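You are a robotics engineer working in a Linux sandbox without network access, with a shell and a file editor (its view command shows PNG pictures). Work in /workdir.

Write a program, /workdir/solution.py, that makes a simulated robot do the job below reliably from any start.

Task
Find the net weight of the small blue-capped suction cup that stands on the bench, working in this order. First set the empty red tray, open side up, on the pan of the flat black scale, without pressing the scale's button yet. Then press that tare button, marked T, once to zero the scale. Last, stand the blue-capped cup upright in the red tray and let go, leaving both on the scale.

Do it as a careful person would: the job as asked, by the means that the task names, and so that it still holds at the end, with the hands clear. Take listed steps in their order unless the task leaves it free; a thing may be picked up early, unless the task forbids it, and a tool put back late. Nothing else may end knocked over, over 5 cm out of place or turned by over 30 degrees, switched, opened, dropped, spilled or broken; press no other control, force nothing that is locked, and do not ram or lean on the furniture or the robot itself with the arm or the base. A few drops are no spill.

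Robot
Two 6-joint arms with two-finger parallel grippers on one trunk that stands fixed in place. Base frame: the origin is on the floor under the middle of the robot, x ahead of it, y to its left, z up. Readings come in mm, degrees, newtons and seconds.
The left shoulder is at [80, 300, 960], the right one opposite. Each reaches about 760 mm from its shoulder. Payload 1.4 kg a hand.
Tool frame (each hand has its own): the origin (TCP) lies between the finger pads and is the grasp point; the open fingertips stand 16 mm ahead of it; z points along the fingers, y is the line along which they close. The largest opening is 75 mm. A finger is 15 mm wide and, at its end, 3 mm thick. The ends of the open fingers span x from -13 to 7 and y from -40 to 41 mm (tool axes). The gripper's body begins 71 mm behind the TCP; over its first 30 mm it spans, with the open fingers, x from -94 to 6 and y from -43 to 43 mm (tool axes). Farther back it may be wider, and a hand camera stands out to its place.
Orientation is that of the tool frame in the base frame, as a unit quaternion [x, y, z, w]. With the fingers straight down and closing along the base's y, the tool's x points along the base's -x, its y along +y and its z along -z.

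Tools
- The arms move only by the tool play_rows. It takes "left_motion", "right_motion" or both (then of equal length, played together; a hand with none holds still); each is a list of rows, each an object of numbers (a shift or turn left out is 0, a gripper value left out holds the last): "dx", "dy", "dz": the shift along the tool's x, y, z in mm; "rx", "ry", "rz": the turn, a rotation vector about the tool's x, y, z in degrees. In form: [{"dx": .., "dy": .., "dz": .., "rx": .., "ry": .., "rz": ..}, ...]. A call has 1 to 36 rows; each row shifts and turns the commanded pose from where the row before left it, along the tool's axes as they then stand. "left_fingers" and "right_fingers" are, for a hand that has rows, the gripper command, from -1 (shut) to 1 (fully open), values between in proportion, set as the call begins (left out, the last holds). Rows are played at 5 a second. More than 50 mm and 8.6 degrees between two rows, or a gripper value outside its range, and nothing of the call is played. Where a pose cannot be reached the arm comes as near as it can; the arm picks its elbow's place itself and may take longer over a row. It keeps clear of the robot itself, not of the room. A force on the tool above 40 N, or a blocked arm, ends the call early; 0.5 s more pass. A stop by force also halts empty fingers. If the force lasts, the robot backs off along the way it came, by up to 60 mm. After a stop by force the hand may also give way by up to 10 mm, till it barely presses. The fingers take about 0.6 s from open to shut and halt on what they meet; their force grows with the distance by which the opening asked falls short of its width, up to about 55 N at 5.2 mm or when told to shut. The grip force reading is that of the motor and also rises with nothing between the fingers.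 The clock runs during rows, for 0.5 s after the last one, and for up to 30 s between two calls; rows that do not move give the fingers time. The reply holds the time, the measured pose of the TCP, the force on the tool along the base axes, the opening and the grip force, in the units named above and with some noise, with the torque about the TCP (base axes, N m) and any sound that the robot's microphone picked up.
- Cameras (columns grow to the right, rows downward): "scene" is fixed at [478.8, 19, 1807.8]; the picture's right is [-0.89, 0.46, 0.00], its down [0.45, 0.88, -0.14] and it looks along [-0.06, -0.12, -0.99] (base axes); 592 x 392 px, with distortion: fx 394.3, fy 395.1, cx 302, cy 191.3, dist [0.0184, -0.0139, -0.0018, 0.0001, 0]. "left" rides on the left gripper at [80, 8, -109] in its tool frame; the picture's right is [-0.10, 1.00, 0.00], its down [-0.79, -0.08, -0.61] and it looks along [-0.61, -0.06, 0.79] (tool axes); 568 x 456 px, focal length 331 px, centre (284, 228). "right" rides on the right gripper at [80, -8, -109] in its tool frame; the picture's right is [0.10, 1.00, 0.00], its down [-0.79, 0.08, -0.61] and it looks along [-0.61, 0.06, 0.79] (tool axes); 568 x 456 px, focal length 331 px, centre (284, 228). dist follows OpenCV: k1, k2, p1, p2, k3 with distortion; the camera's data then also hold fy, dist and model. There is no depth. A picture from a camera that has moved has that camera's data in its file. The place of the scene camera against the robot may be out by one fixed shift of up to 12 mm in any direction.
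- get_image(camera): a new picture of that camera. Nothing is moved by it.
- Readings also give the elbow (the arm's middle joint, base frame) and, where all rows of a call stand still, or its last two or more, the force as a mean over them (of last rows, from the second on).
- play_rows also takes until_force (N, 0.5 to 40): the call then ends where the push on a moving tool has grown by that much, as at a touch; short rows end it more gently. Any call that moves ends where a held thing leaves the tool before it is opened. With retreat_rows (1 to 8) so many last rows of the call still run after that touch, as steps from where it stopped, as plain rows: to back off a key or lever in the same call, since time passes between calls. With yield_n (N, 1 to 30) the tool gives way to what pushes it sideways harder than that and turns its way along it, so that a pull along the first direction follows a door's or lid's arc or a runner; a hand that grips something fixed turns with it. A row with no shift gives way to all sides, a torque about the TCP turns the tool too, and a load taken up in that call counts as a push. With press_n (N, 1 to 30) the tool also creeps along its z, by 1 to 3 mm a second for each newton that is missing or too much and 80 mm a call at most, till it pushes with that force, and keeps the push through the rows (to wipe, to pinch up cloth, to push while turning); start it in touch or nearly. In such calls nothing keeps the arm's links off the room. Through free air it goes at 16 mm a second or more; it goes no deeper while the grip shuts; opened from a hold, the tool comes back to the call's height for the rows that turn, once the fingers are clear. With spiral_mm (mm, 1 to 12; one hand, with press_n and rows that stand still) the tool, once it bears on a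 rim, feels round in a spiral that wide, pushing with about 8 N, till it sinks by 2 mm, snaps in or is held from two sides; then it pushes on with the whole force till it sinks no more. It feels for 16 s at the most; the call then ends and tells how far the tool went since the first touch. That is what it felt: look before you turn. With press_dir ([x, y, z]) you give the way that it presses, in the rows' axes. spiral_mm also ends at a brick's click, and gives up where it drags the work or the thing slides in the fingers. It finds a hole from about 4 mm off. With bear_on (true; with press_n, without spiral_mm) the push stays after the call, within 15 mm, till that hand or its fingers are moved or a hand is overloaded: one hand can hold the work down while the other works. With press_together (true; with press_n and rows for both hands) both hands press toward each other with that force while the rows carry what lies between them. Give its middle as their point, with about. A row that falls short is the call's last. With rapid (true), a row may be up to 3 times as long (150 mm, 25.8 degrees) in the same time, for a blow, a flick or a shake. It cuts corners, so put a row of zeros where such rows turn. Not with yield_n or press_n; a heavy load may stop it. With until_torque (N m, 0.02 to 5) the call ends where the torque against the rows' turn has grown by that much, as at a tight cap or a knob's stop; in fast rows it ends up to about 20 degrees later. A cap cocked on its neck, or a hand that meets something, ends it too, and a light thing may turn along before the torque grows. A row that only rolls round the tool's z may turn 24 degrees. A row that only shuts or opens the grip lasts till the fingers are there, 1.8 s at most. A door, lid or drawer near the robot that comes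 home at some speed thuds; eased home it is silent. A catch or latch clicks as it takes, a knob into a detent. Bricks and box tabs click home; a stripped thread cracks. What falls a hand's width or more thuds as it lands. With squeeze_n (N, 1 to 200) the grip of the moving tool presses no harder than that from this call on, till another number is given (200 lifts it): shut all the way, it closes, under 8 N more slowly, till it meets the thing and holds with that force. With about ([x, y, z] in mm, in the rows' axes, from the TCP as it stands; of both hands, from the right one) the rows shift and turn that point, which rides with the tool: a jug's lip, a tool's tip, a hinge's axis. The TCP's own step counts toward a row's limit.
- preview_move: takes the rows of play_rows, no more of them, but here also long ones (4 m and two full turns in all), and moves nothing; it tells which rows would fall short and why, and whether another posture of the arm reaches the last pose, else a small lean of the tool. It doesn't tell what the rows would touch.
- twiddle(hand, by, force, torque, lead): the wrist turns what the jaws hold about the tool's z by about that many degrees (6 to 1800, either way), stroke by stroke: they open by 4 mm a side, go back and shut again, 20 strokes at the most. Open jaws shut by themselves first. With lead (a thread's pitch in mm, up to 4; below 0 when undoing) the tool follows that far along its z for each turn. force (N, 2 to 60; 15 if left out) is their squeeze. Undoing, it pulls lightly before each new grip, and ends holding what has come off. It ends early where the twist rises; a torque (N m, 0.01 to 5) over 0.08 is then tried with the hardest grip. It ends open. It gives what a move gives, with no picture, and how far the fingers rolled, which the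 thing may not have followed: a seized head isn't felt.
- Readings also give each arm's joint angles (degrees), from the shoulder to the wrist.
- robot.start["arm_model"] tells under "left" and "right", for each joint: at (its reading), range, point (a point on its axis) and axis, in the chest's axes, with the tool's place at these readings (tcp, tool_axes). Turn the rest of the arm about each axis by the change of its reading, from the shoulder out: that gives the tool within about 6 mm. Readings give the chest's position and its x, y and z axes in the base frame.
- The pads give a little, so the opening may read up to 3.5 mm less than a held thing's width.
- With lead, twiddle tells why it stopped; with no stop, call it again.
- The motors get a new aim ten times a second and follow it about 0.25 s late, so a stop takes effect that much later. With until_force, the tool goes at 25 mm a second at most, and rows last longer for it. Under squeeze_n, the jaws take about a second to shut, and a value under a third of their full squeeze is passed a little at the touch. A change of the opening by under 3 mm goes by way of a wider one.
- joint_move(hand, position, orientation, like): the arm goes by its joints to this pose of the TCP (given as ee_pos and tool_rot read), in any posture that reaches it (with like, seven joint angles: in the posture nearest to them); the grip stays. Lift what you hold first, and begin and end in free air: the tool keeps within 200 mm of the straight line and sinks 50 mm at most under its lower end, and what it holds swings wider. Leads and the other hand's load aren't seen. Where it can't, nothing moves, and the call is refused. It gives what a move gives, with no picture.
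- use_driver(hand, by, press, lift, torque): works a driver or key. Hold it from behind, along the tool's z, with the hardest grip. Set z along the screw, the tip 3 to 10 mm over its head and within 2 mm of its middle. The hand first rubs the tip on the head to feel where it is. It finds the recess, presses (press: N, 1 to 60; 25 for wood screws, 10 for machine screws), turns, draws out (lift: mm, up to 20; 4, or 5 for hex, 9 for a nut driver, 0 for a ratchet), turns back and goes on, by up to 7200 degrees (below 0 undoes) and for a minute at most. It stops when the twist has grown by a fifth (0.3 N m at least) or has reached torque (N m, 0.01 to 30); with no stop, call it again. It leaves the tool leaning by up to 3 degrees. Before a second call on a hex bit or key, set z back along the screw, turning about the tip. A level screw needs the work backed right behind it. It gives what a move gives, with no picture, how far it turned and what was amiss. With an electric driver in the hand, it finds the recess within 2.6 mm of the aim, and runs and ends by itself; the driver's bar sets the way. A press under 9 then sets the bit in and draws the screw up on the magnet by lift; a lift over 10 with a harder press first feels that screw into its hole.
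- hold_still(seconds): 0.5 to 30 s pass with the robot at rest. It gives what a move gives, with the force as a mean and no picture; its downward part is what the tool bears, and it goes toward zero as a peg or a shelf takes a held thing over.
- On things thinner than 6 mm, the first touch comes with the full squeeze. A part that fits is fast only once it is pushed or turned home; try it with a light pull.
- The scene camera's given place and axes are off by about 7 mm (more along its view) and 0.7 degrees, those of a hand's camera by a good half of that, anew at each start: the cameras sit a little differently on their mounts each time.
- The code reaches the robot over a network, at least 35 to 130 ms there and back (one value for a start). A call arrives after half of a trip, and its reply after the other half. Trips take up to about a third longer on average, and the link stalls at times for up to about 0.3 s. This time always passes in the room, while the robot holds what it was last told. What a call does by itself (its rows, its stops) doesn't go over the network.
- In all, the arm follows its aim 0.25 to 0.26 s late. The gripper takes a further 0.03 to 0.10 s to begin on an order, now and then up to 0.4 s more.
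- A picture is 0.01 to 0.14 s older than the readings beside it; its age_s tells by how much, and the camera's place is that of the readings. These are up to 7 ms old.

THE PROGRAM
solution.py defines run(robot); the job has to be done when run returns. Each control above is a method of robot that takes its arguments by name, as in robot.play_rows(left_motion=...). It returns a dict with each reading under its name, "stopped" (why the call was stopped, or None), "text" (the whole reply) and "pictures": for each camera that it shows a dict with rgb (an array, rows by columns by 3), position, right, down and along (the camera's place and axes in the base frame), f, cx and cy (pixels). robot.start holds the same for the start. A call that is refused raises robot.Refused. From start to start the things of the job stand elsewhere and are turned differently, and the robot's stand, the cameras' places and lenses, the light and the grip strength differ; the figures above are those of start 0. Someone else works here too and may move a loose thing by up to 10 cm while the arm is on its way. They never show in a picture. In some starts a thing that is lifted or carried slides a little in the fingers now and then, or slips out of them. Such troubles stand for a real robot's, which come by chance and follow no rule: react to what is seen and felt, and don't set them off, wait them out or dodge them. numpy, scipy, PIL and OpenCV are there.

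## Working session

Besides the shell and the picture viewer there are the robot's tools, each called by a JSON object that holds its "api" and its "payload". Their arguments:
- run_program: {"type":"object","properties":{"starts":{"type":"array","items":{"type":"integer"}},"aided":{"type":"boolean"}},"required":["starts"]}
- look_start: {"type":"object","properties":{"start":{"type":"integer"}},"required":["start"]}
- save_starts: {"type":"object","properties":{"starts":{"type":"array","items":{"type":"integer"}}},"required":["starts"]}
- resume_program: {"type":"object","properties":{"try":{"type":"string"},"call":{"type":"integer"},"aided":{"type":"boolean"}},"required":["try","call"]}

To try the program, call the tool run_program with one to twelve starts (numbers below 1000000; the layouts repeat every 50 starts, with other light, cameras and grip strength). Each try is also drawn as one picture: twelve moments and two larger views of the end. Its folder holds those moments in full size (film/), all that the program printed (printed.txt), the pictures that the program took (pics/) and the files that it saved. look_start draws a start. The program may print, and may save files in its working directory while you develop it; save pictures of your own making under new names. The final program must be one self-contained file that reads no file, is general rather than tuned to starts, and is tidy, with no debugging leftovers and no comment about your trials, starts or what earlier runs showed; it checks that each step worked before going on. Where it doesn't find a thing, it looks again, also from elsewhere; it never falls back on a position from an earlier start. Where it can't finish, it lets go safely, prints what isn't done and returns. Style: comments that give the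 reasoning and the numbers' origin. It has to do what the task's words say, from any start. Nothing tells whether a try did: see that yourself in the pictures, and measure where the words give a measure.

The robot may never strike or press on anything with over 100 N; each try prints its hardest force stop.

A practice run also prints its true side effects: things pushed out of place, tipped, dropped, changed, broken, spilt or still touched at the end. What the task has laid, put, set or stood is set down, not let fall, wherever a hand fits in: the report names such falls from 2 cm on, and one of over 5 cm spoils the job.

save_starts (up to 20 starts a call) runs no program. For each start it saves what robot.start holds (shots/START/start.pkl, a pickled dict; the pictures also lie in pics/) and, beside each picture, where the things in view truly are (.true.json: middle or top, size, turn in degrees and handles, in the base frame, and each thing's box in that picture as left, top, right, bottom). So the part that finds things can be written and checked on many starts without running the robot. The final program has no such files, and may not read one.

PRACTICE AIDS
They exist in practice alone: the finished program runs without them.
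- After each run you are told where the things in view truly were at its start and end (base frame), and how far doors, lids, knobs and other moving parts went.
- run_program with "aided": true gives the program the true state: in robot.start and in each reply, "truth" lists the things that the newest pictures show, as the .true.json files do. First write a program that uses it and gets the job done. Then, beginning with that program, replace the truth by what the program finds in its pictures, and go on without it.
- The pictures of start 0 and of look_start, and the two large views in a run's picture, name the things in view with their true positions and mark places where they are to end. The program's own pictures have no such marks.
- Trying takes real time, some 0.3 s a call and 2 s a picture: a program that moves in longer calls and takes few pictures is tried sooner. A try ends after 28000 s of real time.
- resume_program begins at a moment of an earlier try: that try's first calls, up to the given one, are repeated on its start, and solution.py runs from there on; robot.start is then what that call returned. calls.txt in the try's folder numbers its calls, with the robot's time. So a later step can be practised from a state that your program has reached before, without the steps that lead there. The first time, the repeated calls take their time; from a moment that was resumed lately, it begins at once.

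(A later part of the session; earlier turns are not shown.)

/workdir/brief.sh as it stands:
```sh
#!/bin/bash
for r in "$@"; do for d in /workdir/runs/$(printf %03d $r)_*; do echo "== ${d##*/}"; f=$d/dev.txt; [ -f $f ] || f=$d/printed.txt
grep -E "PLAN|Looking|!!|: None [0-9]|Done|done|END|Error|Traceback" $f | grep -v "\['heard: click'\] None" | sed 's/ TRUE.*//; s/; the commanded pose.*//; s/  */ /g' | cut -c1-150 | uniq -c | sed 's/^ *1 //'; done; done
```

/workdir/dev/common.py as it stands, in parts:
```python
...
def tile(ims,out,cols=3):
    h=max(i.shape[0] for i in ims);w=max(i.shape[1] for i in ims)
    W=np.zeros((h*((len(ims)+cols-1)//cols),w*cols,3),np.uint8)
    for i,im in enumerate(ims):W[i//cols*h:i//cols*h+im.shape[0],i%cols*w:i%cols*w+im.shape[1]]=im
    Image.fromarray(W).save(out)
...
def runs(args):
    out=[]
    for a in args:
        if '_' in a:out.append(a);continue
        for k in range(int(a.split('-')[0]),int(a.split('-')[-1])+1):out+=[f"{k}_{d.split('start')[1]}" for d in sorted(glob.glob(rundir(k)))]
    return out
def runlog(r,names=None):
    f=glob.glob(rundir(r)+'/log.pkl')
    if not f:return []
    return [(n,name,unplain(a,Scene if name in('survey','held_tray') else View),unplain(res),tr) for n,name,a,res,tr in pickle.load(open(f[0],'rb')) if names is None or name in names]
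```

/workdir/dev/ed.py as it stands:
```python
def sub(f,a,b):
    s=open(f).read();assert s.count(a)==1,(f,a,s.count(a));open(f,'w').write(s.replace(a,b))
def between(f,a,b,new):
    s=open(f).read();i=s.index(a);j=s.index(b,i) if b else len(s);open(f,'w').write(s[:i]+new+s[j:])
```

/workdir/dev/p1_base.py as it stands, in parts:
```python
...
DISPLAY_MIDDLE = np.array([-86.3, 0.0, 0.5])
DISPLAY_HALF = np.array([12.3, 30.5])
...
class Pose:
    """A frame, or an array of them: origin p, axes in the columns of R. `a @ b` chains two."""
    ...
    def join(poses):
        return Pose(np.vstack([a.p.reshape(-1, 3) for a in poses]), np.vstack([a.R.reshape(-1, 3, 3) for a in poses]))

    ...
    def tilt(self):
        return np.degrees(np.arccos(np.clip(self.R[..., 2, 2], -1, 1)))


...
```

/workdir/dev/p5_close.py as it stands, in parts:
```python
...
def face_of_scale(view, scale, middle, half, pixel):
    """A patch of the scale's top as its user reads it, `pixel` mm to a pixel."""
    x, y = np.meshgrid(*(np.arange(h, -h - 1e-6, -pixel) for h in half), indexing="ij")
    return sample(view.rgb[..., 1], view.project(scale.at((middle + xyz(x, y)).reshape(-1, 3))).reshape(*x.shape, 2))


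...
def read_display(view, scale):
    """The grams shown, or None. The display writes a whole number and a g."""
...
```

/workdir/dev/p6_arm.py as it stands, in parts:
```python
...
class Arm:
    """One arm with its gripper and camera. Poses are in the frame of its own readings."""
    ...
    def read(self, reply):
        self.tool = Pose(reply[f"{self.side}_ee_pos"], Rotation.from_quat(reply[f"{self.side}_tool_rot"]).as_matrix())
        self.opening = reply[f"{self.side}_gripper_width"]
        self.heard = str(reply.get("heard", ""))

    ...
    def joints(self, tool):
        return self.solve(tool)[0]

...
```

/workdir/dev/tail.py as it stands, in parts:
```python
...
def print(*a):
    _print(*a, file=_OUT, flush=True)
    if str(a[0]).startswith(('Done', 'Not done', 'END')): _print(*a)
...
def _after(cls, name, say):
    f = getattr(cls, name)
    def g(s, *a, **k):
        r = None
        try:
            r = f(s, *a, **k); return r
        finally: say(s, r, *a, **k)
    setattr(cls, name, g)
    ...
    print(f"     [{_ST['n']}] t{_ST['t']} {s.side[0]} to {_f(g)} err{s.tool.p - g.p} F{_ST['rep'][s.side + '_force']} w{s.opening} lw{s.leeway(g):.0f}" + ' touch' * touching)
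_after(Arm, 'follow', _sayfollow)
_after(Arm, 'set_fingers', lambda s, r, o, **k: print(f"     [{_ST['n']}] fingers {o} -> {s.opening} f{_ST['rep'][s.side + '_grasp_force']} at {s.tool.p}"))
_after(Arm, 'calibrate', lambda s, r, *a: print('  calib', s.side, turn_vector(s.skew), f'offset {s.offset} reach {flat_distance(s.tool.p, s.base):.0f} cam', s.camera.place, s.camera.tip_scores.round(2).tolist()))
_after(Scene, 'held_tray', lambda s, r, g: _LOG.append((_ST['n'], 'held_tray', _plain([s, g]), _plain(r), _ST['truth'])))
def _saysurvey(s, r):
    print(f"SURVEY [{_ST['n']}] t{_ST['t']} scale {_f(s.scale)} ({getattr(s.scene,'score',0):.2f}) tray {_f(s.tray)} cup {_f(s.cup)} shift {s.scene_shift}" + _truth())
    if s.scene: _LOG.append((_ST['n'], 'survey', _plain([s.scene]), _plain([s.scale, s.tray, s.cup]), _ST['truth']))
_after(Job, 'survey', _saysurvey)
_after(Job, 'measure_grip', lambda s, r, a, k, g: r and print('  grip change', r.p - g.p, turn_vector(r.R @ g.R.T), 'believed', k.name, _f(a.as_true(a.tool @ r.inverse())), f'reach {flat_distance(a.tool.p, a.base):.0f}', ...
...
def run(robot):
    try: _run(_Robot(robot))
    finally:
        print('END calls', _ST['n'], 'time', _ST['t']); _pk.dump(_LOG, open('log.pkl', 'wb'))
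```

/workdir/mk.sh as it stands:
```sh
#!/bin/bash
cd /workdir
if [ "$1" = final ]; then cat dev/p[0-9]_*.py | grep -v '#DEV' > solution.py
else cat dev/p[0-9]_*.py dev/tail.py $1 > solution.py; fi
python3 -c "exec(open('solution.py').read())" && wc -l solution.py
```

```bash
cd /workdir; ./brief.sh 7 | grep -vE "^END|^Done" | sed 's/tilt0.0.*//' ; sed 's/ TRUE.*scale/ S/' runs/007_start9/dev.txt | cut -c1-150 | sed -n '8,62p'
```

```text
== 007_start10
PLAN tray right grip [ 0. 96.5 24. ] yaw0.0 tilt21.5 end [ 550.9 -337.3 838. ] yaw-0.2 
Looking again: the tray is not where it was seen before.
PLAN tray right grip [ 0. 96.5 24. ] yaw0.0 tilt21.5 end [ 550.9 -337.3 838. ] yaw-0.2 
PLAN cup right grip [ 0. 0. 23.] yaw45.0 tilt25.0 end [ 552.4 -340.1 842. ] yaw-44.8 
 [72] close_cup: None 0.0s
== 007_start11
PLAN tray right grip [ 0. 96.5 24. ] yaw0.0 tilt35.8 end [ 552.1 -127.8 838. ] yaw5.5 
PLAN cup left grip [ 0. 0. 23.] yaw0.0 tilt20.0 end [480. 50. 820.] yaw-30.0 
PLAN cup right grip [ 0. 0. 23.] yaw45.0 tilt25.0 end [ 552.6 -129.3 842. ] yaw-23.8 
== 007_start12
PLAN tray right grip [ 0. 96.5 24. ] yaw180.0 tilt26.2 end [ 556.8 -362.7 838. ] yaw-180.0 
PLAN cup right grip [ 0. 0. 23.] yaw30.0 tilt35.0 end [ 559.8 -366.6 842. ] yaw-44.8 
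== 007_start13
PLAN tray left grip [-66.5 22. 24. ] yaw-90.0 tilt40.7 end [ 551. -109.9 838. ] yaw5.5 
PLAN cup left grip [ 0. 0. 23.] yaw0.0 tilt40.0 end [535.7 -85.4 842. ] yaw-40.0 
== 007_start14
PLAN tray right grip [ 0. 96.5 24. ] yaw0.0 tilt31.0 end [ 550.2 -130.7 838. ] yaw9.8 
PLAN cup left grip [ 0. 0. 23.] yaw0.0 tilt20.0 end [440. 50. 820.] yaw-30.0 
PLAN cup right grip [ 0. 0. 23.] yaw45.0 tilt20.0 end [ 549.1 -133.9 842. ] yaw-20.3 
== 007_start15
PLAN tray right grip [ 0. 96.5 24. ] yaw0.0 tilt21.5 end [ 504.8 -393.6 838. ] yaw-0.7 
PLAN cup right grip [ 0. 0. 23.] yaw45.0 tilt30.0 end [ 505.8 -396.9 842. ] yaw-60.2 
 [59] close_cup: None 0.0s
== 007_start16
PLAN tray right grip [ 0. 96.5 24. ] yaw0.0 tilt26.2 end [ 552.5 -206.3 838. ] yaw5.1 
PLAN cup left grip [ 0. 0. 23.] yaw-15.0 tilt30.0 end [480. -50. 820.] yaw-30.0 
Looking again: the cup is not where it was seen before.
PLAN cup left grip [ 0. 0. 23.] yaw-15.0 tilt30.0 end [480. -50. 820.] yaw-30.0 
PLAN cup right grip [ 0. 0. 23.] yaw30.0 tilt20.0 end [ 553.6 -205.3 842. ] yaw-24.2 
== 007_start3
PLAN tray left grip [66.5 0. 24. ] yaw-90.0 tilt35.8 end [550. 50. 820.] yaw60.0 
PLAN tray right grip [ 0. 96.5 24. ] yaw0.0 tilt31.0 end [ 547.8 -169.4 838. ] yaw-0.2 
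PLAN cup left grip [ 0. 0. 23.] yaw-15.0 tilt20.0 end [480. 0. 820.] yaw-30.0 
PLAN cup right grip [ 0. 0. 23.] yaw30.0 tilt20.0 end [ 546.4 -173. 842. ] yaw-14.5 
== 007_start5
PLAN tray right grip [ 0. 96.5 24. ] yaw0.0 tilt31.0 end [ 552.7 -376.1 838. ] yaw-0.4 
PLAN cup right grip [ 0. 0. 23.] yaw45.0 tilt35.0 end [ 554.3 -378.9 842. ] yaw-60.0 
== 007_start7
PLAN tray left grip [66.5 0. 24. ] yaw-90.0 tilt40.7 end [625. 20. 820.] yaw90.0 
Looking again: the tray is not where it was seen before.
PLAN tray left grip [66.5 0. 24. ] yaw-90.0 tilt40.7 end [625. 20. 820.] yaw90.0 
PLAN tray right grip [ 0. 96.5 24. ] yaw0.0 tilt35.8 end [ 554.9 -196.6 838. ] yaw-0.1 
PLAN cup right grip [ 0. 0. 23.] yaw45.0 tilt25.0 end [ 556.7 -199.2 842. ] yaw-29.0 
== 007_start8
PLAN tray right grip [-66.5 0. 24. ] yaw-90.0 tilt26.2 end [ 551.4 -357.3 838. ] yaw5.0 
PLAN cup right grip [ 0. 0. 23.] yaw45.0 tilt35.0 end [ 552.9 -357.7 842. ] yaw-55.0 
== 007_start9
PLAN tray right grip [ 0. 96.5 24. ] yaw0.0 tilt40.7 end [ 550.2 -243.8 838. ] yaw-0.2 
 !! 23 [] stopped in row 9 (right hand): the held thing left the tool
Looking again: stopped in row 9 (right hand): the held thing left the tool
PLAN tray right grip [ 0. 96.5 24. ] yaw0.0 tilt35.8 end [ 550.4 -243.7 838. ] yaw-0.1 
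Looking again: the tray is not where it was seen before.
PLAN tray right grip [-22. 96.5 24. ] yaw0.0 tilt45.6 end [ 550.3 -243.9 838. ] yaw4.8 
PLAN tray right grip [ -0. -96.5 24. ] yaw-0.0 tilt21.5 end [ 529. -320.2 838. ] yaw-21.2 
PLAN cup right grip [ 0. 0. 23.] yaw15.0 tilt20.0 end [ 529.6 -320.4 842. ] yaw-20.7 
  calib right [-2.3 -2.6  2.6] offset [ 2.5 -1.7 -1.2] reach 356 cam [  86.1   -3.9 -104. ] [1.44, 0.92]
     [8] t14.9 r to [ 203.3 -504.8 1000. ] yaw-27.5 tilt10.0 err[-0.1  2.2  1.2] F[2.2, -3.1, 1.6] w75.1 lw56
SURVEY [9] t14.9 scale [ 529.2 -243.8  838. ] yaw-0.2 tilt0.0 (1.88) tray [647.3 -21.7 820. ] yaw45.4 tilt0.0 cup [413.3  80.8 820. ] yaw0.0 tilt0.0 s
PLAN tray right grip [ 0.  96.5 24. ] yaw0.0 tilt40.7 end [ 550.2 -243.8  838. ] yaw-0.2 tilt0.0 3.3s
     [10] t24.4 r to [523.6   3.9 940. ] yaw47.6 tilt43.1 err[1.5 0.4 1.2] F[-9.3, -5.5, -1.3] w75.1 lw70
  [11] close_tray: [658.1 -10.  838.1] yaw46.1 tilt4.3 d[-0.3  7.  11.6] 0.0s S[530.0, -246.0]z820.0 y-90.0 t0
  calib right [-2.7 -3.4  0.8] offset [7.3 7.8 8.4] reach 556 cam [  86.1   -3.9 -104. ] [1.44, 0.92]
     [12] t26.6 r to [586.8  56.9 891.5] yaw45.7 tilt44.1 err[-0.9  1.6  3.7] F[-7.7, -6.3, -0.4] w75.1 lw13
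     [13] fingers 42.0 -> 42.1 f0.1 at [585.6  59.5 894.8]
  [14] close_tray: [653.6  -9.4 836.7] yaw46.4 tilt3.9 d[-4.4  0.6 -1.4] 0.0s S[530.0, -246.0]z820.0 y-90.0 t0
     [15] t30.5 r to [582.2  57.2 855.5] yaw46.0 tilt43.7 err[-1.8 -0.9 -3.3] F[5.7, 5.4, 3.8] w42.1 lw24
     [16] t31.9 r to [582.2  57.2 855.5] yaw46.0 tilt43.7 err[-2.6  0.6 -2.5] F[-12.0, -9.9, 0.6] w42.1 lw24
     [17] t33.2 r to [582.2  57.2 855.5] yaw46.0 tilt43.7 err[ 0.5  0.5 -0. ] F[-9.2, -7.8, 0.2] w42.1 lw24
  [18] close_tray: [652.5 -10.1 836.6] yaw46.1 tilt4.1 d[-1.1 -0.7 -0.1] 0.0s S[530.0, -246.0]z820.0 y-90.0 t0
     [19] fingers 0 -> 2.6 f52.9 at [583.1  57.6 855.9]
     [20] t37.2 r to [583.1  57.6 873.9] yaw46.1 tilt43.5 err[ -5.7  -4.  -12.7] F[-8.9, -6.0, -2.9] w2.6 lw18
     [21] t38.7 r to [583.1  57.6 873.9] yaw46.1 tilt43.5 err[-3.9 -0.2 -2.6] F[-2.4, -2.3, -4.1] w2.6 lw18
  [22] close_tray: [653.2  -7.6 850.5] yaw45.7 tilt3.4 d[ 2.7  1.4 -1.3] 0.0s S[530.0, -246.0]z820.0 y-90.0 t0
  grip change [-4.2  0.8  1.5] [0.  0.8 1. ] believed tray [648.4 -19.1 836.5] yaw45.0 tilt0.9 reach 630  S[530.0, -246.0]z820.0 y-90.0 t0
   !! 23 [] stopped in row 9 (right hand): the held thing left the tool; the commanded pose is now the measured one
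     [23] t41.2 r to [ 550.1 -136.5  889.9] yaw1.1 tilt44.1 err[ 12.7 107.7   6. ] F[-5.8, -3.1, -0.8] w0.0 lw106
Looking again: stopped in row 9 (right hand): the held thing left the tool; the commanded pose is now the measured one.
     [24] t42.9 r to [562.8 -28.8 940. ] yaw25.1 tilt44.7 err[ 0.2  1.6 -6.2] F[-2.0, -2.5, -3.3] w0.0 lw53
     [25] fingers 75.0 -> 75.0 f0.0 at [562.6 -27.2 933.9]
     [26] t49.7 r to [ 203.3 -504.8 1000. ] yaw-27.5 tilt10.0 err[3.1 1.4 6.1] F[1.2, -1.8, 1.0] w75.0 lw56
SURVEY [27] t49.7 scale [ 529.4 -243.6  838. ] yaw-0.1 tilt0.0 (1.87) tray [632.6 -46.6 820. ] yaw44.2 tilt0.0 cup [413.2  80.8 820. ] yaw0.0 tilt0.0 
PLAN tray right grip [ 0.  96.5 24. ] yaw0.0 tilt35.8 end [ 550.4 -243.7  838. ] yaw-0.1 tilt0.0 3.2s
     [28] t59.1 r to [513.1  -2.  941.6] yaw44.5 tilt39.3 err[-3.2  3.1 -3.5] F[-5.1, -5.1, -1.8] w75.0 lw63
  [29] close_tray: [643.2 -35.2 837.9] yaw45.2 tilt4.1 d[ 0.1 -0.6 -0.3] 0.0s S[530.0, -246.0]z820.0 y-90.0 t0
  calib right [-2.5 -3.3  1. ] offset [6.8 6.6 8.6] reach 541 cam [  86.1   -3.9 -104. ] [1.44, 0.92]
     [30] t61.3 r to [573.2  32.8 891.8] yaw44.8 tilt39.3 err[-0.8  2.3 -1.6] F[-8.5, -5.2, -1.2] w75.0 lw17
     [31] fingers 42.0 -> 41.8 f0.1 at [572.4  35.2 889.7]
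  [32] close_tray: [682.6  20.8 838.3] yaw44.9 tilt3.7 d[39.4 56.   0.4] 0.0s S[530.0, -246.0]z820.0 y-90.0 t0
Looking again: the tray is not where it was seen before.
     [33] t64.8 r to [564.   29.7 940. ] yaw45.2 tilt38.6 err[  2.    2.2 -11.4] F[6.6, 5.9, 0.0] w41.8 lw6
     [34] fingers 75.0 -> 75.1 f0.1 at [563.7  30.2 929.3]
     [35] t71.9 r to [ 203.3 -504.8 1000. ] yaw-27.5 tilt10.0 err[0.6 1.4 1.4] F[2.4, -3.0, 1.9] w75.1 lw56
SURVEY [36] t71.9 scale [ 529.3 -243.8  838. ] yaw-0.2 tilt0.0 (1.89) tray [675.4  10.6 820. ] yaw44.2 tilt0.0 cup [413.3  80.8 820. ] yaw0.0 tilt0.0 
PLAN tray right grip [-22.   96.5  24. ] yaw0.0 tilt45.6 end [ 550.3 -243.9  838. ] yaw4.8 tilt0.0 2.8s
     [37] t81.2 r to [530.8  27.2 940. ] yaw44.8 tilt48.8 err[-1.9  3.9  1.2] F[-7.0, -6.2, -0.5] w75.1 lw76
  [38] close_tray: [685.7  22.8 841.3] yaw44.1 tilt4.3 d[0.1 0.2 1.7] 0.0s S[530.0, -246.0]z820.0 y-90.0 t0
  calib right [-2.6 -3.5  0. ] offset [8.5 8.9 9.8] reach 574 cam [  86.1   -3.9 -104. ] [1.44, 0.92]
     [39] t83.5 r to [601.   76.6 893.9] yaw43.7 tilt49.1 err[1.2 0.1 1.6] F[-10.5, -6.7, -1.4] w75.1 lw10
     [40] fingers 42.0 -> 41.8 f0.1 at [602.1  76.9 895.1]
  [41] close_tray: [680.6  18.3 839.9] yaw44.5 tilt3.7 d[-5.1 -4.5 -1.4] 0.0s S[530.0, -246.0]z820.0 y-90.0 t0
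     [42] t87.4 r to [595.9  71.8 858. ] yaw44.2 tilt48.2 err[ 0.5  0.1 -4.6] F[2.3, 2.2, 0.8] w41.8 lw21
     [43] t88.8 r to [595.9  71.8 858. ] yaw44.2 tilt48.2 err[-1.2  2.4 -3.9] F[6.8, 5.0, -0.5] w41.8 lw21
     [44] t90.0 r to [595.9  71.8 858. ] yaw44.2 tilt48.2 err[-0.1  0.7 -4.1] F[-0.4, 0.3, -1.6] w41.8 lw21
     [45] t91.2 r to [595.9  71.8 858. ] yaw44.2 tilt48.2 err[ 0.2  0.2 -3.7] F[4.9, 3.1, -2.2] w41.8 lw21
  [46] close_tray: [678.8  20.5 840.6] yaw45.1 tilt4.0 d[-1.8  2.2  0.7] 0.0s S[530.0, -246.0]z820.0 y-90.0 t0
     [47] t92.7 r to [593.4  73.  858.5] yaw44.7 tilt48.6 err[-0.5  2.4 -4.1] F[7.1, 5.4, -0.4] w41.8 lw24
     [48] t94.2 r to [593.4  73.  858.5] yaw44.7 tilt48.6 err[-1.2 -0.2 -4.9] F[-6.2, -3.7, -1.4] w41.8 lw24
     [49] t95.5 r to [593.4  73.  858.5] yaw44.7 tilt48.6 err[1.7 1.5 8.2] F[0.7, 0.3, -1.4] w41.8 lw24
     [50] t96.9 r to [593.4  73.  858.5] yaw44.7 tilt48.6 err[-0.3  0.2  3.3] F[7.3, 5.9, 0.9] w41.8 lw24
  [51] close_tray: [678.7  20.8 840.4] yaw44.9 tilt3.9 d[-0.1  0.4 -0.1] 0.0s S[530.0, -246.0]z820.0 y-90.0 t0
```

View /workdir/runs/007_start9/film.png

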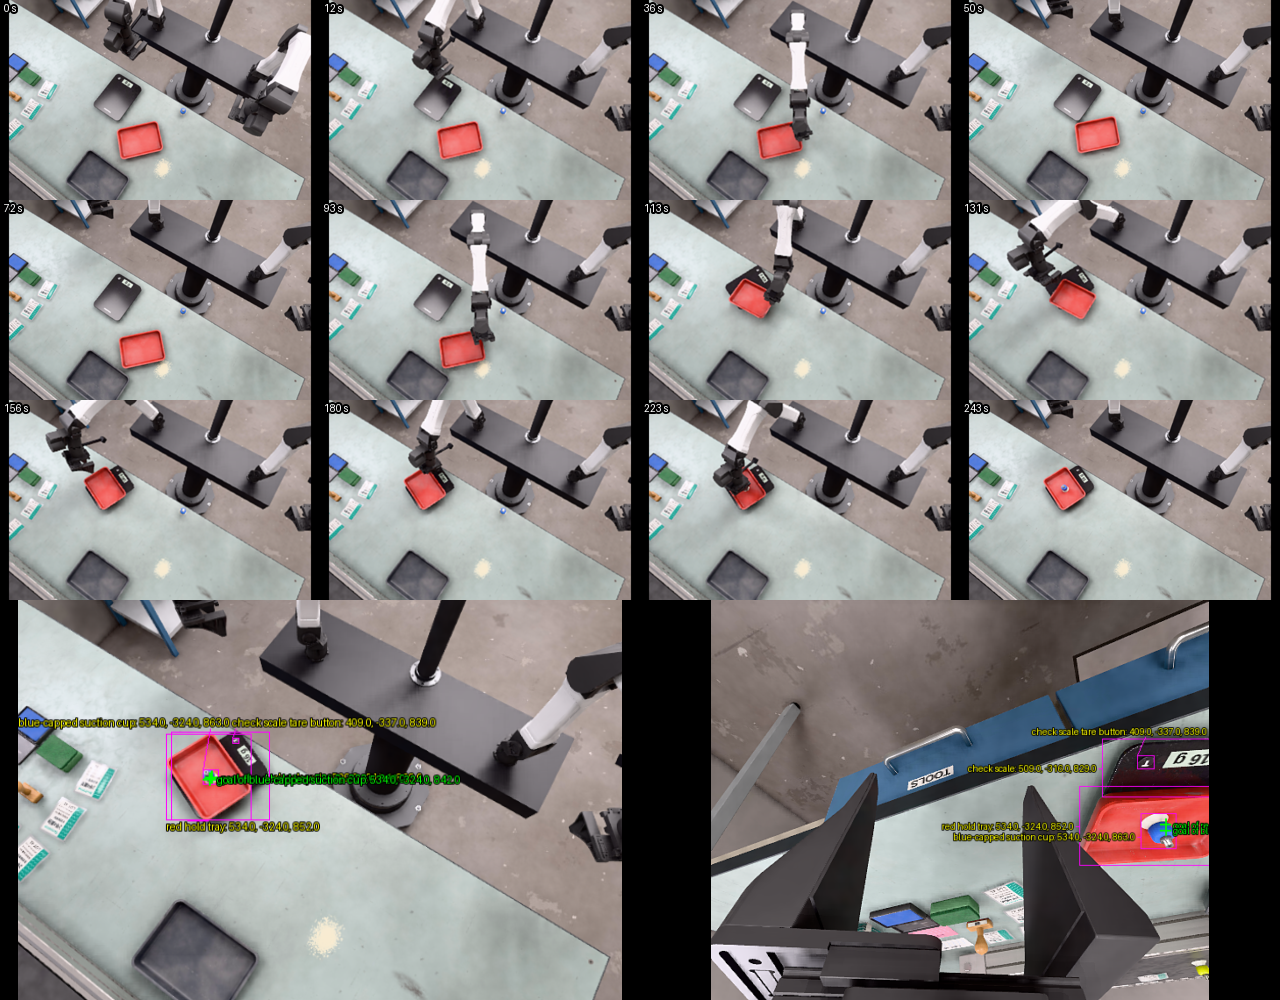

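```bash
cd /workdir; sed 's/ cup\[[^s]*scale/ S/' runs/007_start9/dev.txt | cut -c1-230 | sed -n '63,78p'; echo; grep -h believed runs/007*/dev.txt | python3 -c "
import sys,re
for l in sys.stdin:
    m=re.search(r'believed (\w+) \[(.*?)\] yaw\S+ tilt(\S+) reach (\d+)',l);k=m[1];b=list(map(float,m[2].split()))
    t=re.search(k+r'\[(.*?), (.*?)\]z(\S+) y\S+ t(\S+)',l)
    if t:print(k[0],'z%.0f>%s t%s>%s r%s'%(b[2],t[3][:3],m[3],t[4],m[4]),end=' | ')
"
```

```text
     [52] fingers 0 -> 2.5 f53.1 at [592.3  72.4 858.7]
     [53] t101.0 r to [592.3  72.4 876.7] yaw44.9 tilt48.0 err[-3.3 -1.6 -2.4] F[-3.8, -2.9, -2.8] w2.5 lw19
  [54] close_tray: [673.8  18.6 855.1] yaw45.3 tilt2.4 d[-0.3  0.4  0.3] 0.0s TRUE tray[675.0, 11.0]z831.0 y45.0 t2 S[530.0, -246.0]z820.0 y-90.0 t0
  grip change [-0.2 -0.4 -0.7] [-0.2 -0.1  0. ] believed tray [669.7   6.4 839. ] yaw45.4 tilt2.6 reach 646  TRUE tray[675.0, 11.0]z831.0 y45.0 t2 S[530.0, -246.0]z820.0 y-90.0 t0
     [55] t105.4 r to [ 524.3 -138.4  889.2] yaw4.2 tilt50.0 err[ -6.6   1.7 -10. ] F[4.4, 2.3, -2.3] w2.5 lw157
  [56] close_tray: [ 548. -232.  858.] yaw4.8 tilt2.7 d[-1.9 -1.3 -0.6] 0.0s TRUE tray[553.0, -234.0]z841.0 y5.0 t1 S[509.0, -316.0]z820.0 y-111.0 t0
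  grip change [1.  1.  0.2] [-0.2  0.2  0.6] believed tray [ 541.8 -243.3  844.8] yaw4.8 tilt1.6 reach 486  TRUE tray[553.0, -234.0]z841.0 y5.0 t1 S[509.0, -316.0]z820.0 y-111.0 t0
  held tray [ 8.  12.1 -0. ] 0.7113489247947768
     [58] t107.3 r to [ 517.2 -149.4  879.4] yaw4.9 tilt49.8 err[-5.  -1.1 -4.7] F[5.5, 4.1, -2.8] w2.5 lw171
     [59] t108.5 r to [ 517.2 -149.4  879.4] yaw4.9 tilt49.8 err[3.9 2.1 5.6] F[-2.8, -1.5, -2.6] w2.5 lw171
     [60] t109.7 r to [ 517.2 -149.4  879.4] yaw4.9 tilt49.8 err[-5.1 -1.9 -5.6] F[1.7, 1.3, -1.1] w2.5 lw171
     [61] t111.1 r to [ 517.2 -149.4  879.4] yaw4.9 tilt49.8 err[4.5 1.6 5. ] F[-4.6, -2.1, -2.2] w2.5 lw171
     [62] t112.8 r to [ 517.2 -149.4  870.4] yaw4.9 tilt49.8 err[ 3.1 -1.9  1.6] F[-4.8, -1.0, 3.2] w2.5 lw173 touch
     [63] fingers 38.0 -> 37.5 f0.1 at [ 520.2 -150.7  872.9]
     [64] t117.1 r to [ 520.2 -150.7  940. ] yaw4.3 tilt51.2 err[3.  1.  6.6] F[0.1, -0.8, -2.5] w37.5 lw149
     [65] fingers 75.0 -> 74.5 f0.1 at [ 523.7 -149.8  947.5]

t z831>827 t2.1>2 r495 | t z851>848 t0.7>0 r497 | c z843>836 t3.8>0 r553 | c z858>853 t0.2>3 r496 | t z842>836 t0.3>1 r594 | t z854>851 t0.8>1 r557 | c z835>833 t2.0>0 r489 | c z840>837 t0.2>3 r491 | c z846>838 t3.5>0 r549 | c z856>849 t0.4>4 r521 | t z834>829 t1.3>1 r503 | t z853>850 t2.4>1 r518 | c z843>837 t2.6>1 r588 | c z863>860 t0.5>2 r505 | t z834>829 t1.1>1 r607 | t z848>839 t1.8>3 r579 | c z833>832 t1.2>2 r356 | c z873>868 t0.5>3 r619 | t z834>829 t1.2>2 r511 | t z859>862 t1.3>1 r549 | c z835>834 t2.8>0 r487 | c z837>834 t0.3>4 r463 | c z842>835 t2.8>0 r518 | c z860>855 t0.5>3 r514 | t z836>831 t2.1>2 r402 | t z854>848 t0.4>2 r451 | c z844>836 t2.8>1 r566 | c z859>853 t0.6>3 r448 | t z834>827 t1.7>2 r510 | t z853>849 t1.3>2 r520 | c z834>834 t2.8>1 r572 | c z841>838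 t0.2>4 r547 | c z841>834 t2.9>1 r488 | c z861>855 t0.1>3 r506 | t z843>840 t0.6>1 r593 | t z837>828 t1.3>2 r568 | t z832>828 t1.0>1 r573 | t z855>849 t1.4>3 r546 | c z840>837 t1.5>1 r460 | c z838>834 t0.3>2 r522 | c z840>834 t1.7>1 r526 | c z860>855 t0.2>2 r506 | t z835>830 t0.9>1 r563 | t z858>852 t0.5>1 r496 | c z839>833 t2.6>0 r581 | c z857>853 t0.4>3 r502 | t z834>829 t1.1>1 r607 | t z836>833 t0.3>1 r602 | t z834>832 t1.6>1 r572 | t z861>857 t0.9>1 r535 | c z833>832 t1.5>1 r531 | c z866>864 t0.2>2 r500 | t z832>829 t1.2>2 r537 | t z850>849 t1.4>2 r424 | c z851>836 t3.5>0 r596 | c z855>848 t0.6>3 r498 | t z836>831 t0.9>1 r630 | t z839>831 t2.6>2 r646 | t z845>841 t1.6>1 r486 | t z855>854 t1.5>1 r509 | t z840>838 t1.1>0 r453 | c z852>840 t4.2>0 r530 | c z852>846 t0.7>4 r471 | 
```

```bash
cd /workdir; grep -h -B1 "not where" runs/007*/dev.txt runs/006_start0/printed.txt | grep close_ | sed 's/ scale\[.*//' | cut -c1-200
for d in runs/007*; do grep -h "calib" $d/dev.txt | sed 's/.*calib \(.\)[a-z]* \[\(.*\)\] offset \[\(.*\)\] reach \([0-9]*\).*/\1 \2 \3 \4/' | awk '{printf "%s p%s z%s r%s | ",$1,$3,$7,$8}'; echo; done
cat > dev/t7.py <<'E'
exec(open('dev/common.py').read())
import sys
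ims=[]
for r in runs(sys.argv[1:]):
  for n,name,a,res,tr in runlog(r,['read_display']):
    new=read_display(*a)
    if new not in (0,16,160):
        print(r,n,res,new);f=face_of_scale(a[0], a[1], DISPLAY_MIDDLE, DISPLAY_HALF - 1, 0.2)
        ims+=[np.dstack([x]*3).astype(np.uint8) for x in (f,255*(f < (np.percentile(f, 3) + np.percentile(f, 70)) / 2))]
if ims:tile(ims,'pics/a.png',4)
E
python3 dev/t7.py 5-7
cd dev; python3 - <<'E'
from ed import *
sub('tail.py',"_after(Arm, 'follow', _sayfollow)","""_after(Arm, 'follow', _sayfollow)
_J = []; _rt = Arm.rows_to; _fo = Arm.follow
def _rows_to(s, aim): _ST.setdefault('aims', []).append(s.joints(aim)); return _rt(s, aim)
def _follow(s, poses, pace, touching=False):
    _ST['aims'] = [s.joints(s.command)]; q0 = s.joints(s.tool); sl = s.slack.copy()
    _fo(s, poses, pace, touching)
    _J.append(dict(side=s.side, q0=q0, aims=np.array(_ST['aims']), goal=s.joints(Pose.join([poses])[-1]), q=s.joints(s.tool), F=_ST['rep'][s.side + '_force'], M=_ST['rep'][s.side + '_moment'], w=s.opening, touch=touching, slack=sl, n=_ST['n']))
Arm.rows_to = _rows_to; Arm.follow = _follow""")
sub('tail.py',"_pk.dump(_LOG, open('log.pkl', 'wb'))","_pk.dump(_LOG, open('log.pkl', 'wb')); _pk.dump(_J, open('joints.pkl', 'wb'))")
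E
cd ..; ./mk.sh
```

```text
  [14] close_tray: [ 574.7 -130.5  811.8] yaw90.8 tilt2.3 d[ -1.7 -39.7  -5.7] 0.0s TRUE tray[633.0, -130.0]z820.0 y-87.0 t0 cup[491.0, 47.0]z820.0 y74.0 t0
  [61] close_cup: [600.3  99.1 819.1] yaw-0.1 tilt3.3 d[-13.2 -80.9  -2.6] 0.0s TRUE tray[553.0, -207.0]z838.0 y6.0 t0 cup[597.0, 99.0]z820.0 y-16.0 t0
  [16] close_tray: [681.2 116.1 820.1] yaw112.6 tilt0.7 d[35.2 83.8  0.5] 0.0s TRUE tray[678.0, 116.0]z820.0 y112.0 t0 cup[461.0, 46.0]z820.0 y91.0 t0
  [32] close_tray: [682.6  20.8 838.3] yaw44.9 tilt3.7 d[39.4 56.   0.4] 0.0s TRUE tray[678.0, 12.0]z820.0 y44.0 t0 cup[413.0, 83.0]z820.0 y-67.0 t0
  [14] close_tray: [ 519.6 -132.2  826.4] yaw19.0 tilt4.0 d[ -36.1 -139.7   11.2] 0.0s TRUE tray[530.0, -81.0]z820.0 y-71.0 t0 cup[394.0, -65.0]z820.0 y71.0 t0
r p-0.4 z-2.8 r362 | r p-0.4 z-2.9 r362 | r p1.2 z-0. r443 | r p1.4 z-0.4 r481 | r p-0.2 z-3.1 r366 | r p-1. z-3.5 r372 | 
r p-3.2 z1.9 r388 | r p-3.2 z1.9 r388 | r p-3.3 z11.9 r529 | r p-3.3 z3.2 r393 | l p-0.2 z0.5 r518 | r p-3.6 z2.8 r394 | 
r p-0.1 z-1.6 r396 | r p-0.1 z-1.6 r396 | r p0.9 z-0.4 r485 | r p-0.2 z-2.3 r373 | r p-0.5 z-2.8 r377 | 
r p-1.8 z1. r394 | r p-1.8 z0.7 r394 | l p-0.3 z0.1 r539 | r p-2.1 z1.2 r398 | r p-2.1 z1.1 r399 | 
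r p-4.8 z4.2 r392 | r p-4.8 z4. r392 | r p-3.8 z15.6 r454 | r p-4.9 z5.1 r392 | l p-0.8 z1.7 r517 | r p-5.5 z4.7 r388 | 
r p-4.6 z1.8 r348 | r p-4.6 z2. r348 | r p-3.9 z9. r361 | r p-5.2 z3.9 r344 | r p-5.5 z3.3 r335 | 
r p-2.6 z0.9 r365 | r p-2.6 z0.6 r365 | r p-2.1 z5.8 r478 | r p-2.6 z0.6 r369 | l p-0.5 z3. r522 | r p-3. z0.7 r372 | 
r p-3.5 z1.5 r368 | r p-3.5 z1. r368 | l p-2.5 z0.9 r532 | r p-3.3 z8.3 r513 | r p-3.8 z1.3 r381 | r p-4.1 z1. r377 | 
r p-0.8 z-2.8 r379 | r p-0.8 z-2.8 r379 | r p-0. z-1.2 r504 | r p-0.7 z-2.7 r378 | r p-1.1 z-3.1 r379 | 
r p1.4 z-4. r382 | r p1.4 z-4.3 r382 | l p-0.3 z-0.9 r537 | l p-0.3 z-1.3 r545 | r p1.3 z-3.2 r523 | r p1.5 z-4.2 r377 | r p1.6 z-3.9 r373 | 
r p-2.9 z-0.2 r370 | r p-2.9 z-0.2 r370 | r p-1.6 z5.4 r488 | r p-3.2 z0.7 r379 | r p-3.3 z0.6 r373 | 
r p-2.6 z-0.6 r356 | r p-2.6 z-1.2 r356 | r p-3.4 z8.4 r556 | r p-3.3 z8.6 r541 | r p-3.5 z9.8 r574 | r p-2.8 z1.7 r481 | r p-2.5 z-0.2 r337 | r p-2.7 z-0.2 r334 | 
7_15 70 166 166
1322 solution.py
```

View /workdir/pics/a.png

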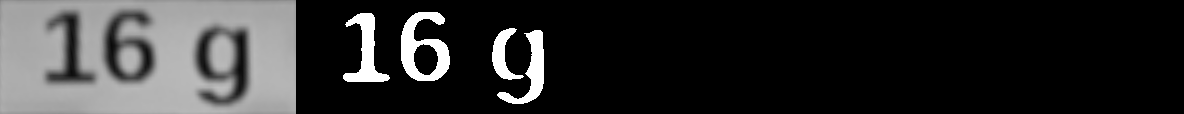

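{"api": "run_program", "payload": {"starts": [18,19,20,21,22,23], "aided": true}}

```text
start 18: the program ran to its end; ended at 194 s after 112 calls; force stops 0; side effects: none; picture: runs/008_start18/film.png
truly, at the start (base frame, mm): red hold tray middle [585.0, 95.0, 834.0], turned 160.0 degrees; check scale pan top [509.0, -200.0, 838.0], turned -90.0 degrees; check scale tare button middle [405.0, -255.0, 839.0], slid to -0.0 (shut 0.0, open 2.0); blue-capped suction cup middle [408.0, 226.0, 841.0], turned 105.0 degrees; red hold tray top [585.0, 95.0, 824.0], turned 160.0 degrees; check scale middle [491.0, -200.0, 829.0], turned -90.0 degrees; spares drawer middle [562.0, -182.0, 701.0], slid to 0.0 (shut 0.0, open 340.0)
truly, at the end (base frame, mm): red hold tray middle [516.0, -202.0, 852.0], turned -180.0 degrees; check scale pan top [509.0, -200.0, 838.0], turned -90.0 degrees; check scale tare button middle [405.0, -255.0, 839.0], slid to -0.0 (shut 0.0, open 2.0); blue-capped suction cup middle [519.0, -196.0, 863.0], turned 47.0 degrees; red hold tray top [516.0, -202.0, 842.0], turned -180.0 degrees; check scale middle [491.0, -200.0, 829.0], turned -90.0 degrees
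truly, parts that move: check scale tare button slides from 0 (shut) to 2 (open) mm: -0 at the start, -0 to 2 on the way, -0 at the end; spares drawer slides from 0 (shut) to 340 (open) mm: 0 at the start, 0 to 0 on the way, 0 at the end; tool drawer slides from 0 (shut) to 340 (open) mm: 0 at the start, 0 to 0 on the way, 0 at the end
Done. Net weight of the cup: 16 g.
END calls 112 time 194.2

start 19: the program ran to its end; ended at 207 s after 119 calls; force stops 0; side effects: none; picture: runs/008_start19/film.png
truly, at the start (base frame, mm): red hold tray middle [654.0, 8.0, 834.0], turned -54.0 degrees; check scale pan top [548.0, -245.0, 838.0], turned -90.0 degrees; check scale tare button middle [444.0, -300.0, 839.0], slid to -0.0 (shut 0.0, open 2.0); blue-capped suction cup middle [410.0, 220.0, 841.0], turned -114.0 degrees; red hold tray top [654.0, 8.0, 824.0], turned -54.0 degrees; check scale middle [530.0, -245.0, 829.0], turned -90.0 degrees; spares drawer middle [562.0, -182.0, 701.0], slid to 0.0 (shut 0.0, open 340.0)
truly, at the end (base frame, mm): red hold tray middle [553.0, -245.0, 852.0], turned 1.0 degrees; check scale pan top [548.0, -245.0, 838.0], turned -90.0 degrees; check scale tare button middle [444.0, -300.0, 839.0], slid to -0.0 (shut 0.0, open 2.0); blue-capped suction cup middle [559.0, -244.0, 863.0], turned -174.0 degrees; red hold tray top [553.0, -245.0, 842.0], turned 1.0 degrees
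truly, parts that move: check scale tare button slides from 0 (shut) to 2 (open) mm: -0 at the start, -0 to 2 on the way, -0 at the end; spares drawer slides from 0 (shut) to 340 (open) mm: 0 at the start, 0 to 0 on the way, 0 at the end; tool drawer slides from 0 (shut) to 340 (open) mm: 0 at the start, 0 to 0 on the way, 0 at the end
Done. Net weight of the cup: 16 g.
END calls 119 time 207.1

start 20: the program ran to its end; ended at 189 s after 107 calls; force stops 0; side effects: none; picture: runs/008_start20/film.png
truly, at the start (base frame, mm): red hold tray middle [504.0, -70.0, 834.0], turned -27.0 degrees; check scale pan top [548.0, -289.0, 838.0], turned -90.0 degrees; check scale tare button middle [444.0, -344.0, 839.0], slid to -0.0 (shut 0.0, open 2.0); blue-capped suction cup middle [487.0, 227.0, 841.0], turned -74.0 degrees; red hold tray top [504.0, -70.0, 824.0], turned -27.0 degrees; check scale middle [530.0, -289.0, 829.0], turned -90.0 degrees; spares drawer middle [562.0, -182.0, 701.0], slid to 0.0 (shut 0.0, open 340.0)
truly, at the end (base frame, mm): red hold tray middle [556.0, -290.0, 852.0], turned 0.0 degrees; check scale pan top [548.0, -289.0, 838.0], turned -90.0 degrees; check scale tare button middle [444.0, -344.0, 839.0], slid to -0.0 (shut 0.0, open 2.0); blue-capped suction cup middle [558.0, -290.0, 863.0], turned -131.0 degrees; red hold tray top [556.0, -290.0, 842.0], turned 0.0 degrees; check scale middle [530.0, -289.0, 829.0], turned -90.0 degrees
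truly, parts that move: check scale tare button slides from 0 (shut) to 2 (open) mm: -0 at the start, -0 to 2 on the way, -0 at the end; spares drawer slides from 0 (shut) to 340 (open) mm: 0 at the start, 0 to 0 on the way, 0 at the end; tool drawer slides from 0 (shut) to 340 (open) mm: 0 at the start, 0 to 0 on the way, 0 at the end; belt stop button slides from 0 (shut) to 4 (open) mm: -0 at the start, -0 to -0 on the way, -0 at the end; count reset button slides from 0 (shut) to 4 (open) mm: -0 at the start, -0 to -0 on the way, -0 at the end; emergency stop slides from 0 (shut) to 8 (open) mm: 0 at the start, 0 to 0 on the way, 0 at the end; belt direction switch turns from 0 (shut) to 60 (open) degrees: 0 at the start, 0 to 0 on the way, 0 at the end
Done. Net weight of the cup: 16 g.
END calls 107 time 189.1

start 21: the program ran to its end; ended at 166 s after 96 calls; force stops 0; side effects: none; picture: runs/008_start21/film.png
truly, at the start (base frame, mm): red hold tray middle [442.0, 18.0, 834.0], turned 0.0 degrees; check scale pan top [548.0, -212.0, 838.0], turned -90.0 degrees; check scale tare button middle [444.0, -267.0, 839.0], slid to -0.0 (shut 0.0, open 2.0); blue-capped suction cup middle [501.0, 171.0, 841.0], turned -170.0 degrees; red hold tray top [442.0, 18.0, 824.0], turned 0.0 degrees; check scale middle [530.0, -212.0, 829.0], turned -90.0 degrees; spares drawer middle [562.0, -232.0, 701.0], slid to 0.0 (shut 0.0, open 340.0)
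truly, at the end (base frame, mm): red hold tray middle [561.0, -211.0, 852.0], turned 1.0 degrees; check scale pan top [548.0, -212.0, 838.0], turned -90.0 degrees; check scale tare button middle [444.0, -267.0, 839.0], slid to -0.0 (shut 0.0, open 2.0); blue-capped suction cup middle [563.0, -206.0, 863.0], turned 144.0 degrees; red hold tray top [561.0, -211.0, 842.0], turned 1.0 degrees
truly, parts that move: check scale tare button slides from 0 (shut) to 2 (open) mm: -0 at the start, -0 to 2 on the way, -0 at the end; spares drawer slides from 0 (shut) to 340 (open) mm: 0 at the start, 0 to 0 on the way, 0 at the end
Done. Net weight of the cup: 16 g.
END calls 96 time 165.8

start 22: the program ran to its end; ended at 140 s after 73 calls; force stops 0; side effects: none; picture: runs/008_start22/film.png
truly, at the start (base frame, mm): red hold tray middle [476.0, 259.0, 834.0], turned 91.0 degrees; check scale pan top [548.0, 9.0, 838.0], turned -90.0 degrees; check scale tare button middle [444.0, -46.0, 839.0], slid to -0.0 (shut 0.0, open 2.0); blue-capped suction cup middle [449.0, 468.0, 841.0], turned -11.0 degrees; red hold tray top [476.0, 259.0, 824.0], turned 91.0 degrees; spares drawer middle [562.0, -132.0, 701.0], slid to 0.0 (shut 0.0, open 340.0); check scale middle [530.0, 9.0, 829.0], turned -90.0 degrees; tool drawer middle [562.0, -562.0, 701.0], slid to 0.0 (shut 0.0, open 340.0); weed killer sachet middle [705.0, -540.0, 823.0], turned 13.0 degrees
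truly, at the end (base frame, mm): red hold tray middle [555.0, 5.0, 852.0], turned 5.0 degrees; check scale pan top [548.0, 9.0, 838.0], turned -90.0 degrees; check scale tare button middle [444.0, -46.0, 839.0], slid to -0.0 (shut 0.0, open 2.0); blue-capped suction cup middle [556.0, 5.0, 863.0], turned -65.0 degrees; red hold tray top [555.0, 5.0, 842.0], turned 5.0 degrees
truly, parts that move: check scale tare button slides from 0 (shut) to 2 (open) mm: -0 at the start, -0 to 2 on the way, -0 at the end; spares drawer slides from 0 (shut) to 340 (open) mm: 0 at the start, 0 to 0 on the way, 0 at the end; tool drawer slides from 0 (shut) to 340 (open) mm: 0 at the start, 0 to 0 on the way, 0 at the end; emergency stop slides from 0 (shut) to 8 (open) mm: 0 at the start, 0 to 0 on the way, 0 at the end; belt stop button slides from 0 (shut) to 4 (open) mm: -0 at the start, -0 to -0 on the way, -0 at the end; belt start button slides from 0 (shut) to 4 (open) mm: -0 at the start, -0 to -0 on the way, -0 at the end; count reset button slides from 0 (shut) to 4 (open) mm: -0 at the start, -0 to -0 on the way, -0 at the end
Done. Net weight of the cup: 16 g.
END calls 73 time 139.5

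start 23: the program ran to its end; ended at 164 s after 93 calls; force stops 0; side effects: none; picture: runs/008_start23/film.png
truly, at the start (base frame, mm): red hold tray middle [666.0, 30.0, 834.0], turned 30.0 degrees; check scale pan top [548.0, -194.0, 838.0], turned -90.0 degrees; check scale tare button middle [444.0, -249.0, 839.0], slid to -0.0 (shut 0.0, open 2.0); blue-capped suction cup middle [533.0, 221.0, 841.0], turned 101.0 degrees; red hold tray top [666.0, 30.0, 824.0], turned 30.0 degrees; check scale middle [530.0, -194.0, 829.0], turned -90.0 degrees; spares drawer middle [562.0, 18.0, 701.0], slid to 0.0 (shut 0.0, open 340.0)
truly, at the end (base frame, mm): red hold tray middle [554.0, -200.0, 852.0], turned 0.0 degrees; check scale pan top [548.0, -194.0, 838.0], turned -90.0 degrees; check scale tare button middle [444.0, -249.0, 839.0], slid to -0.0 (shut 0.0, open 2.0); blue-capped suction cup middle [558.0, -195.0, 863.0], turned 53.0 degrees; red hold tray top [554.0, -200.0, 842.0], turned 0.0 degrees
truly, parts that move: check scale tare button slides from 0 (shut) to 2 (open) mm: -0 at the start, -0 to 2 on the way, -0 at the end; spares drawer slides from 0 (shut) to 340 (open) mm: 0 at the start, 0 to 0 on the way, 0 at the end; tool drawer slides from 0 (shut) to 340 (open) mm: 0 at the start, 0 to 0 on the way, 0 at the end
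Done. Net weight of the cup: 16 g.
END calls 93 time 164.1
```

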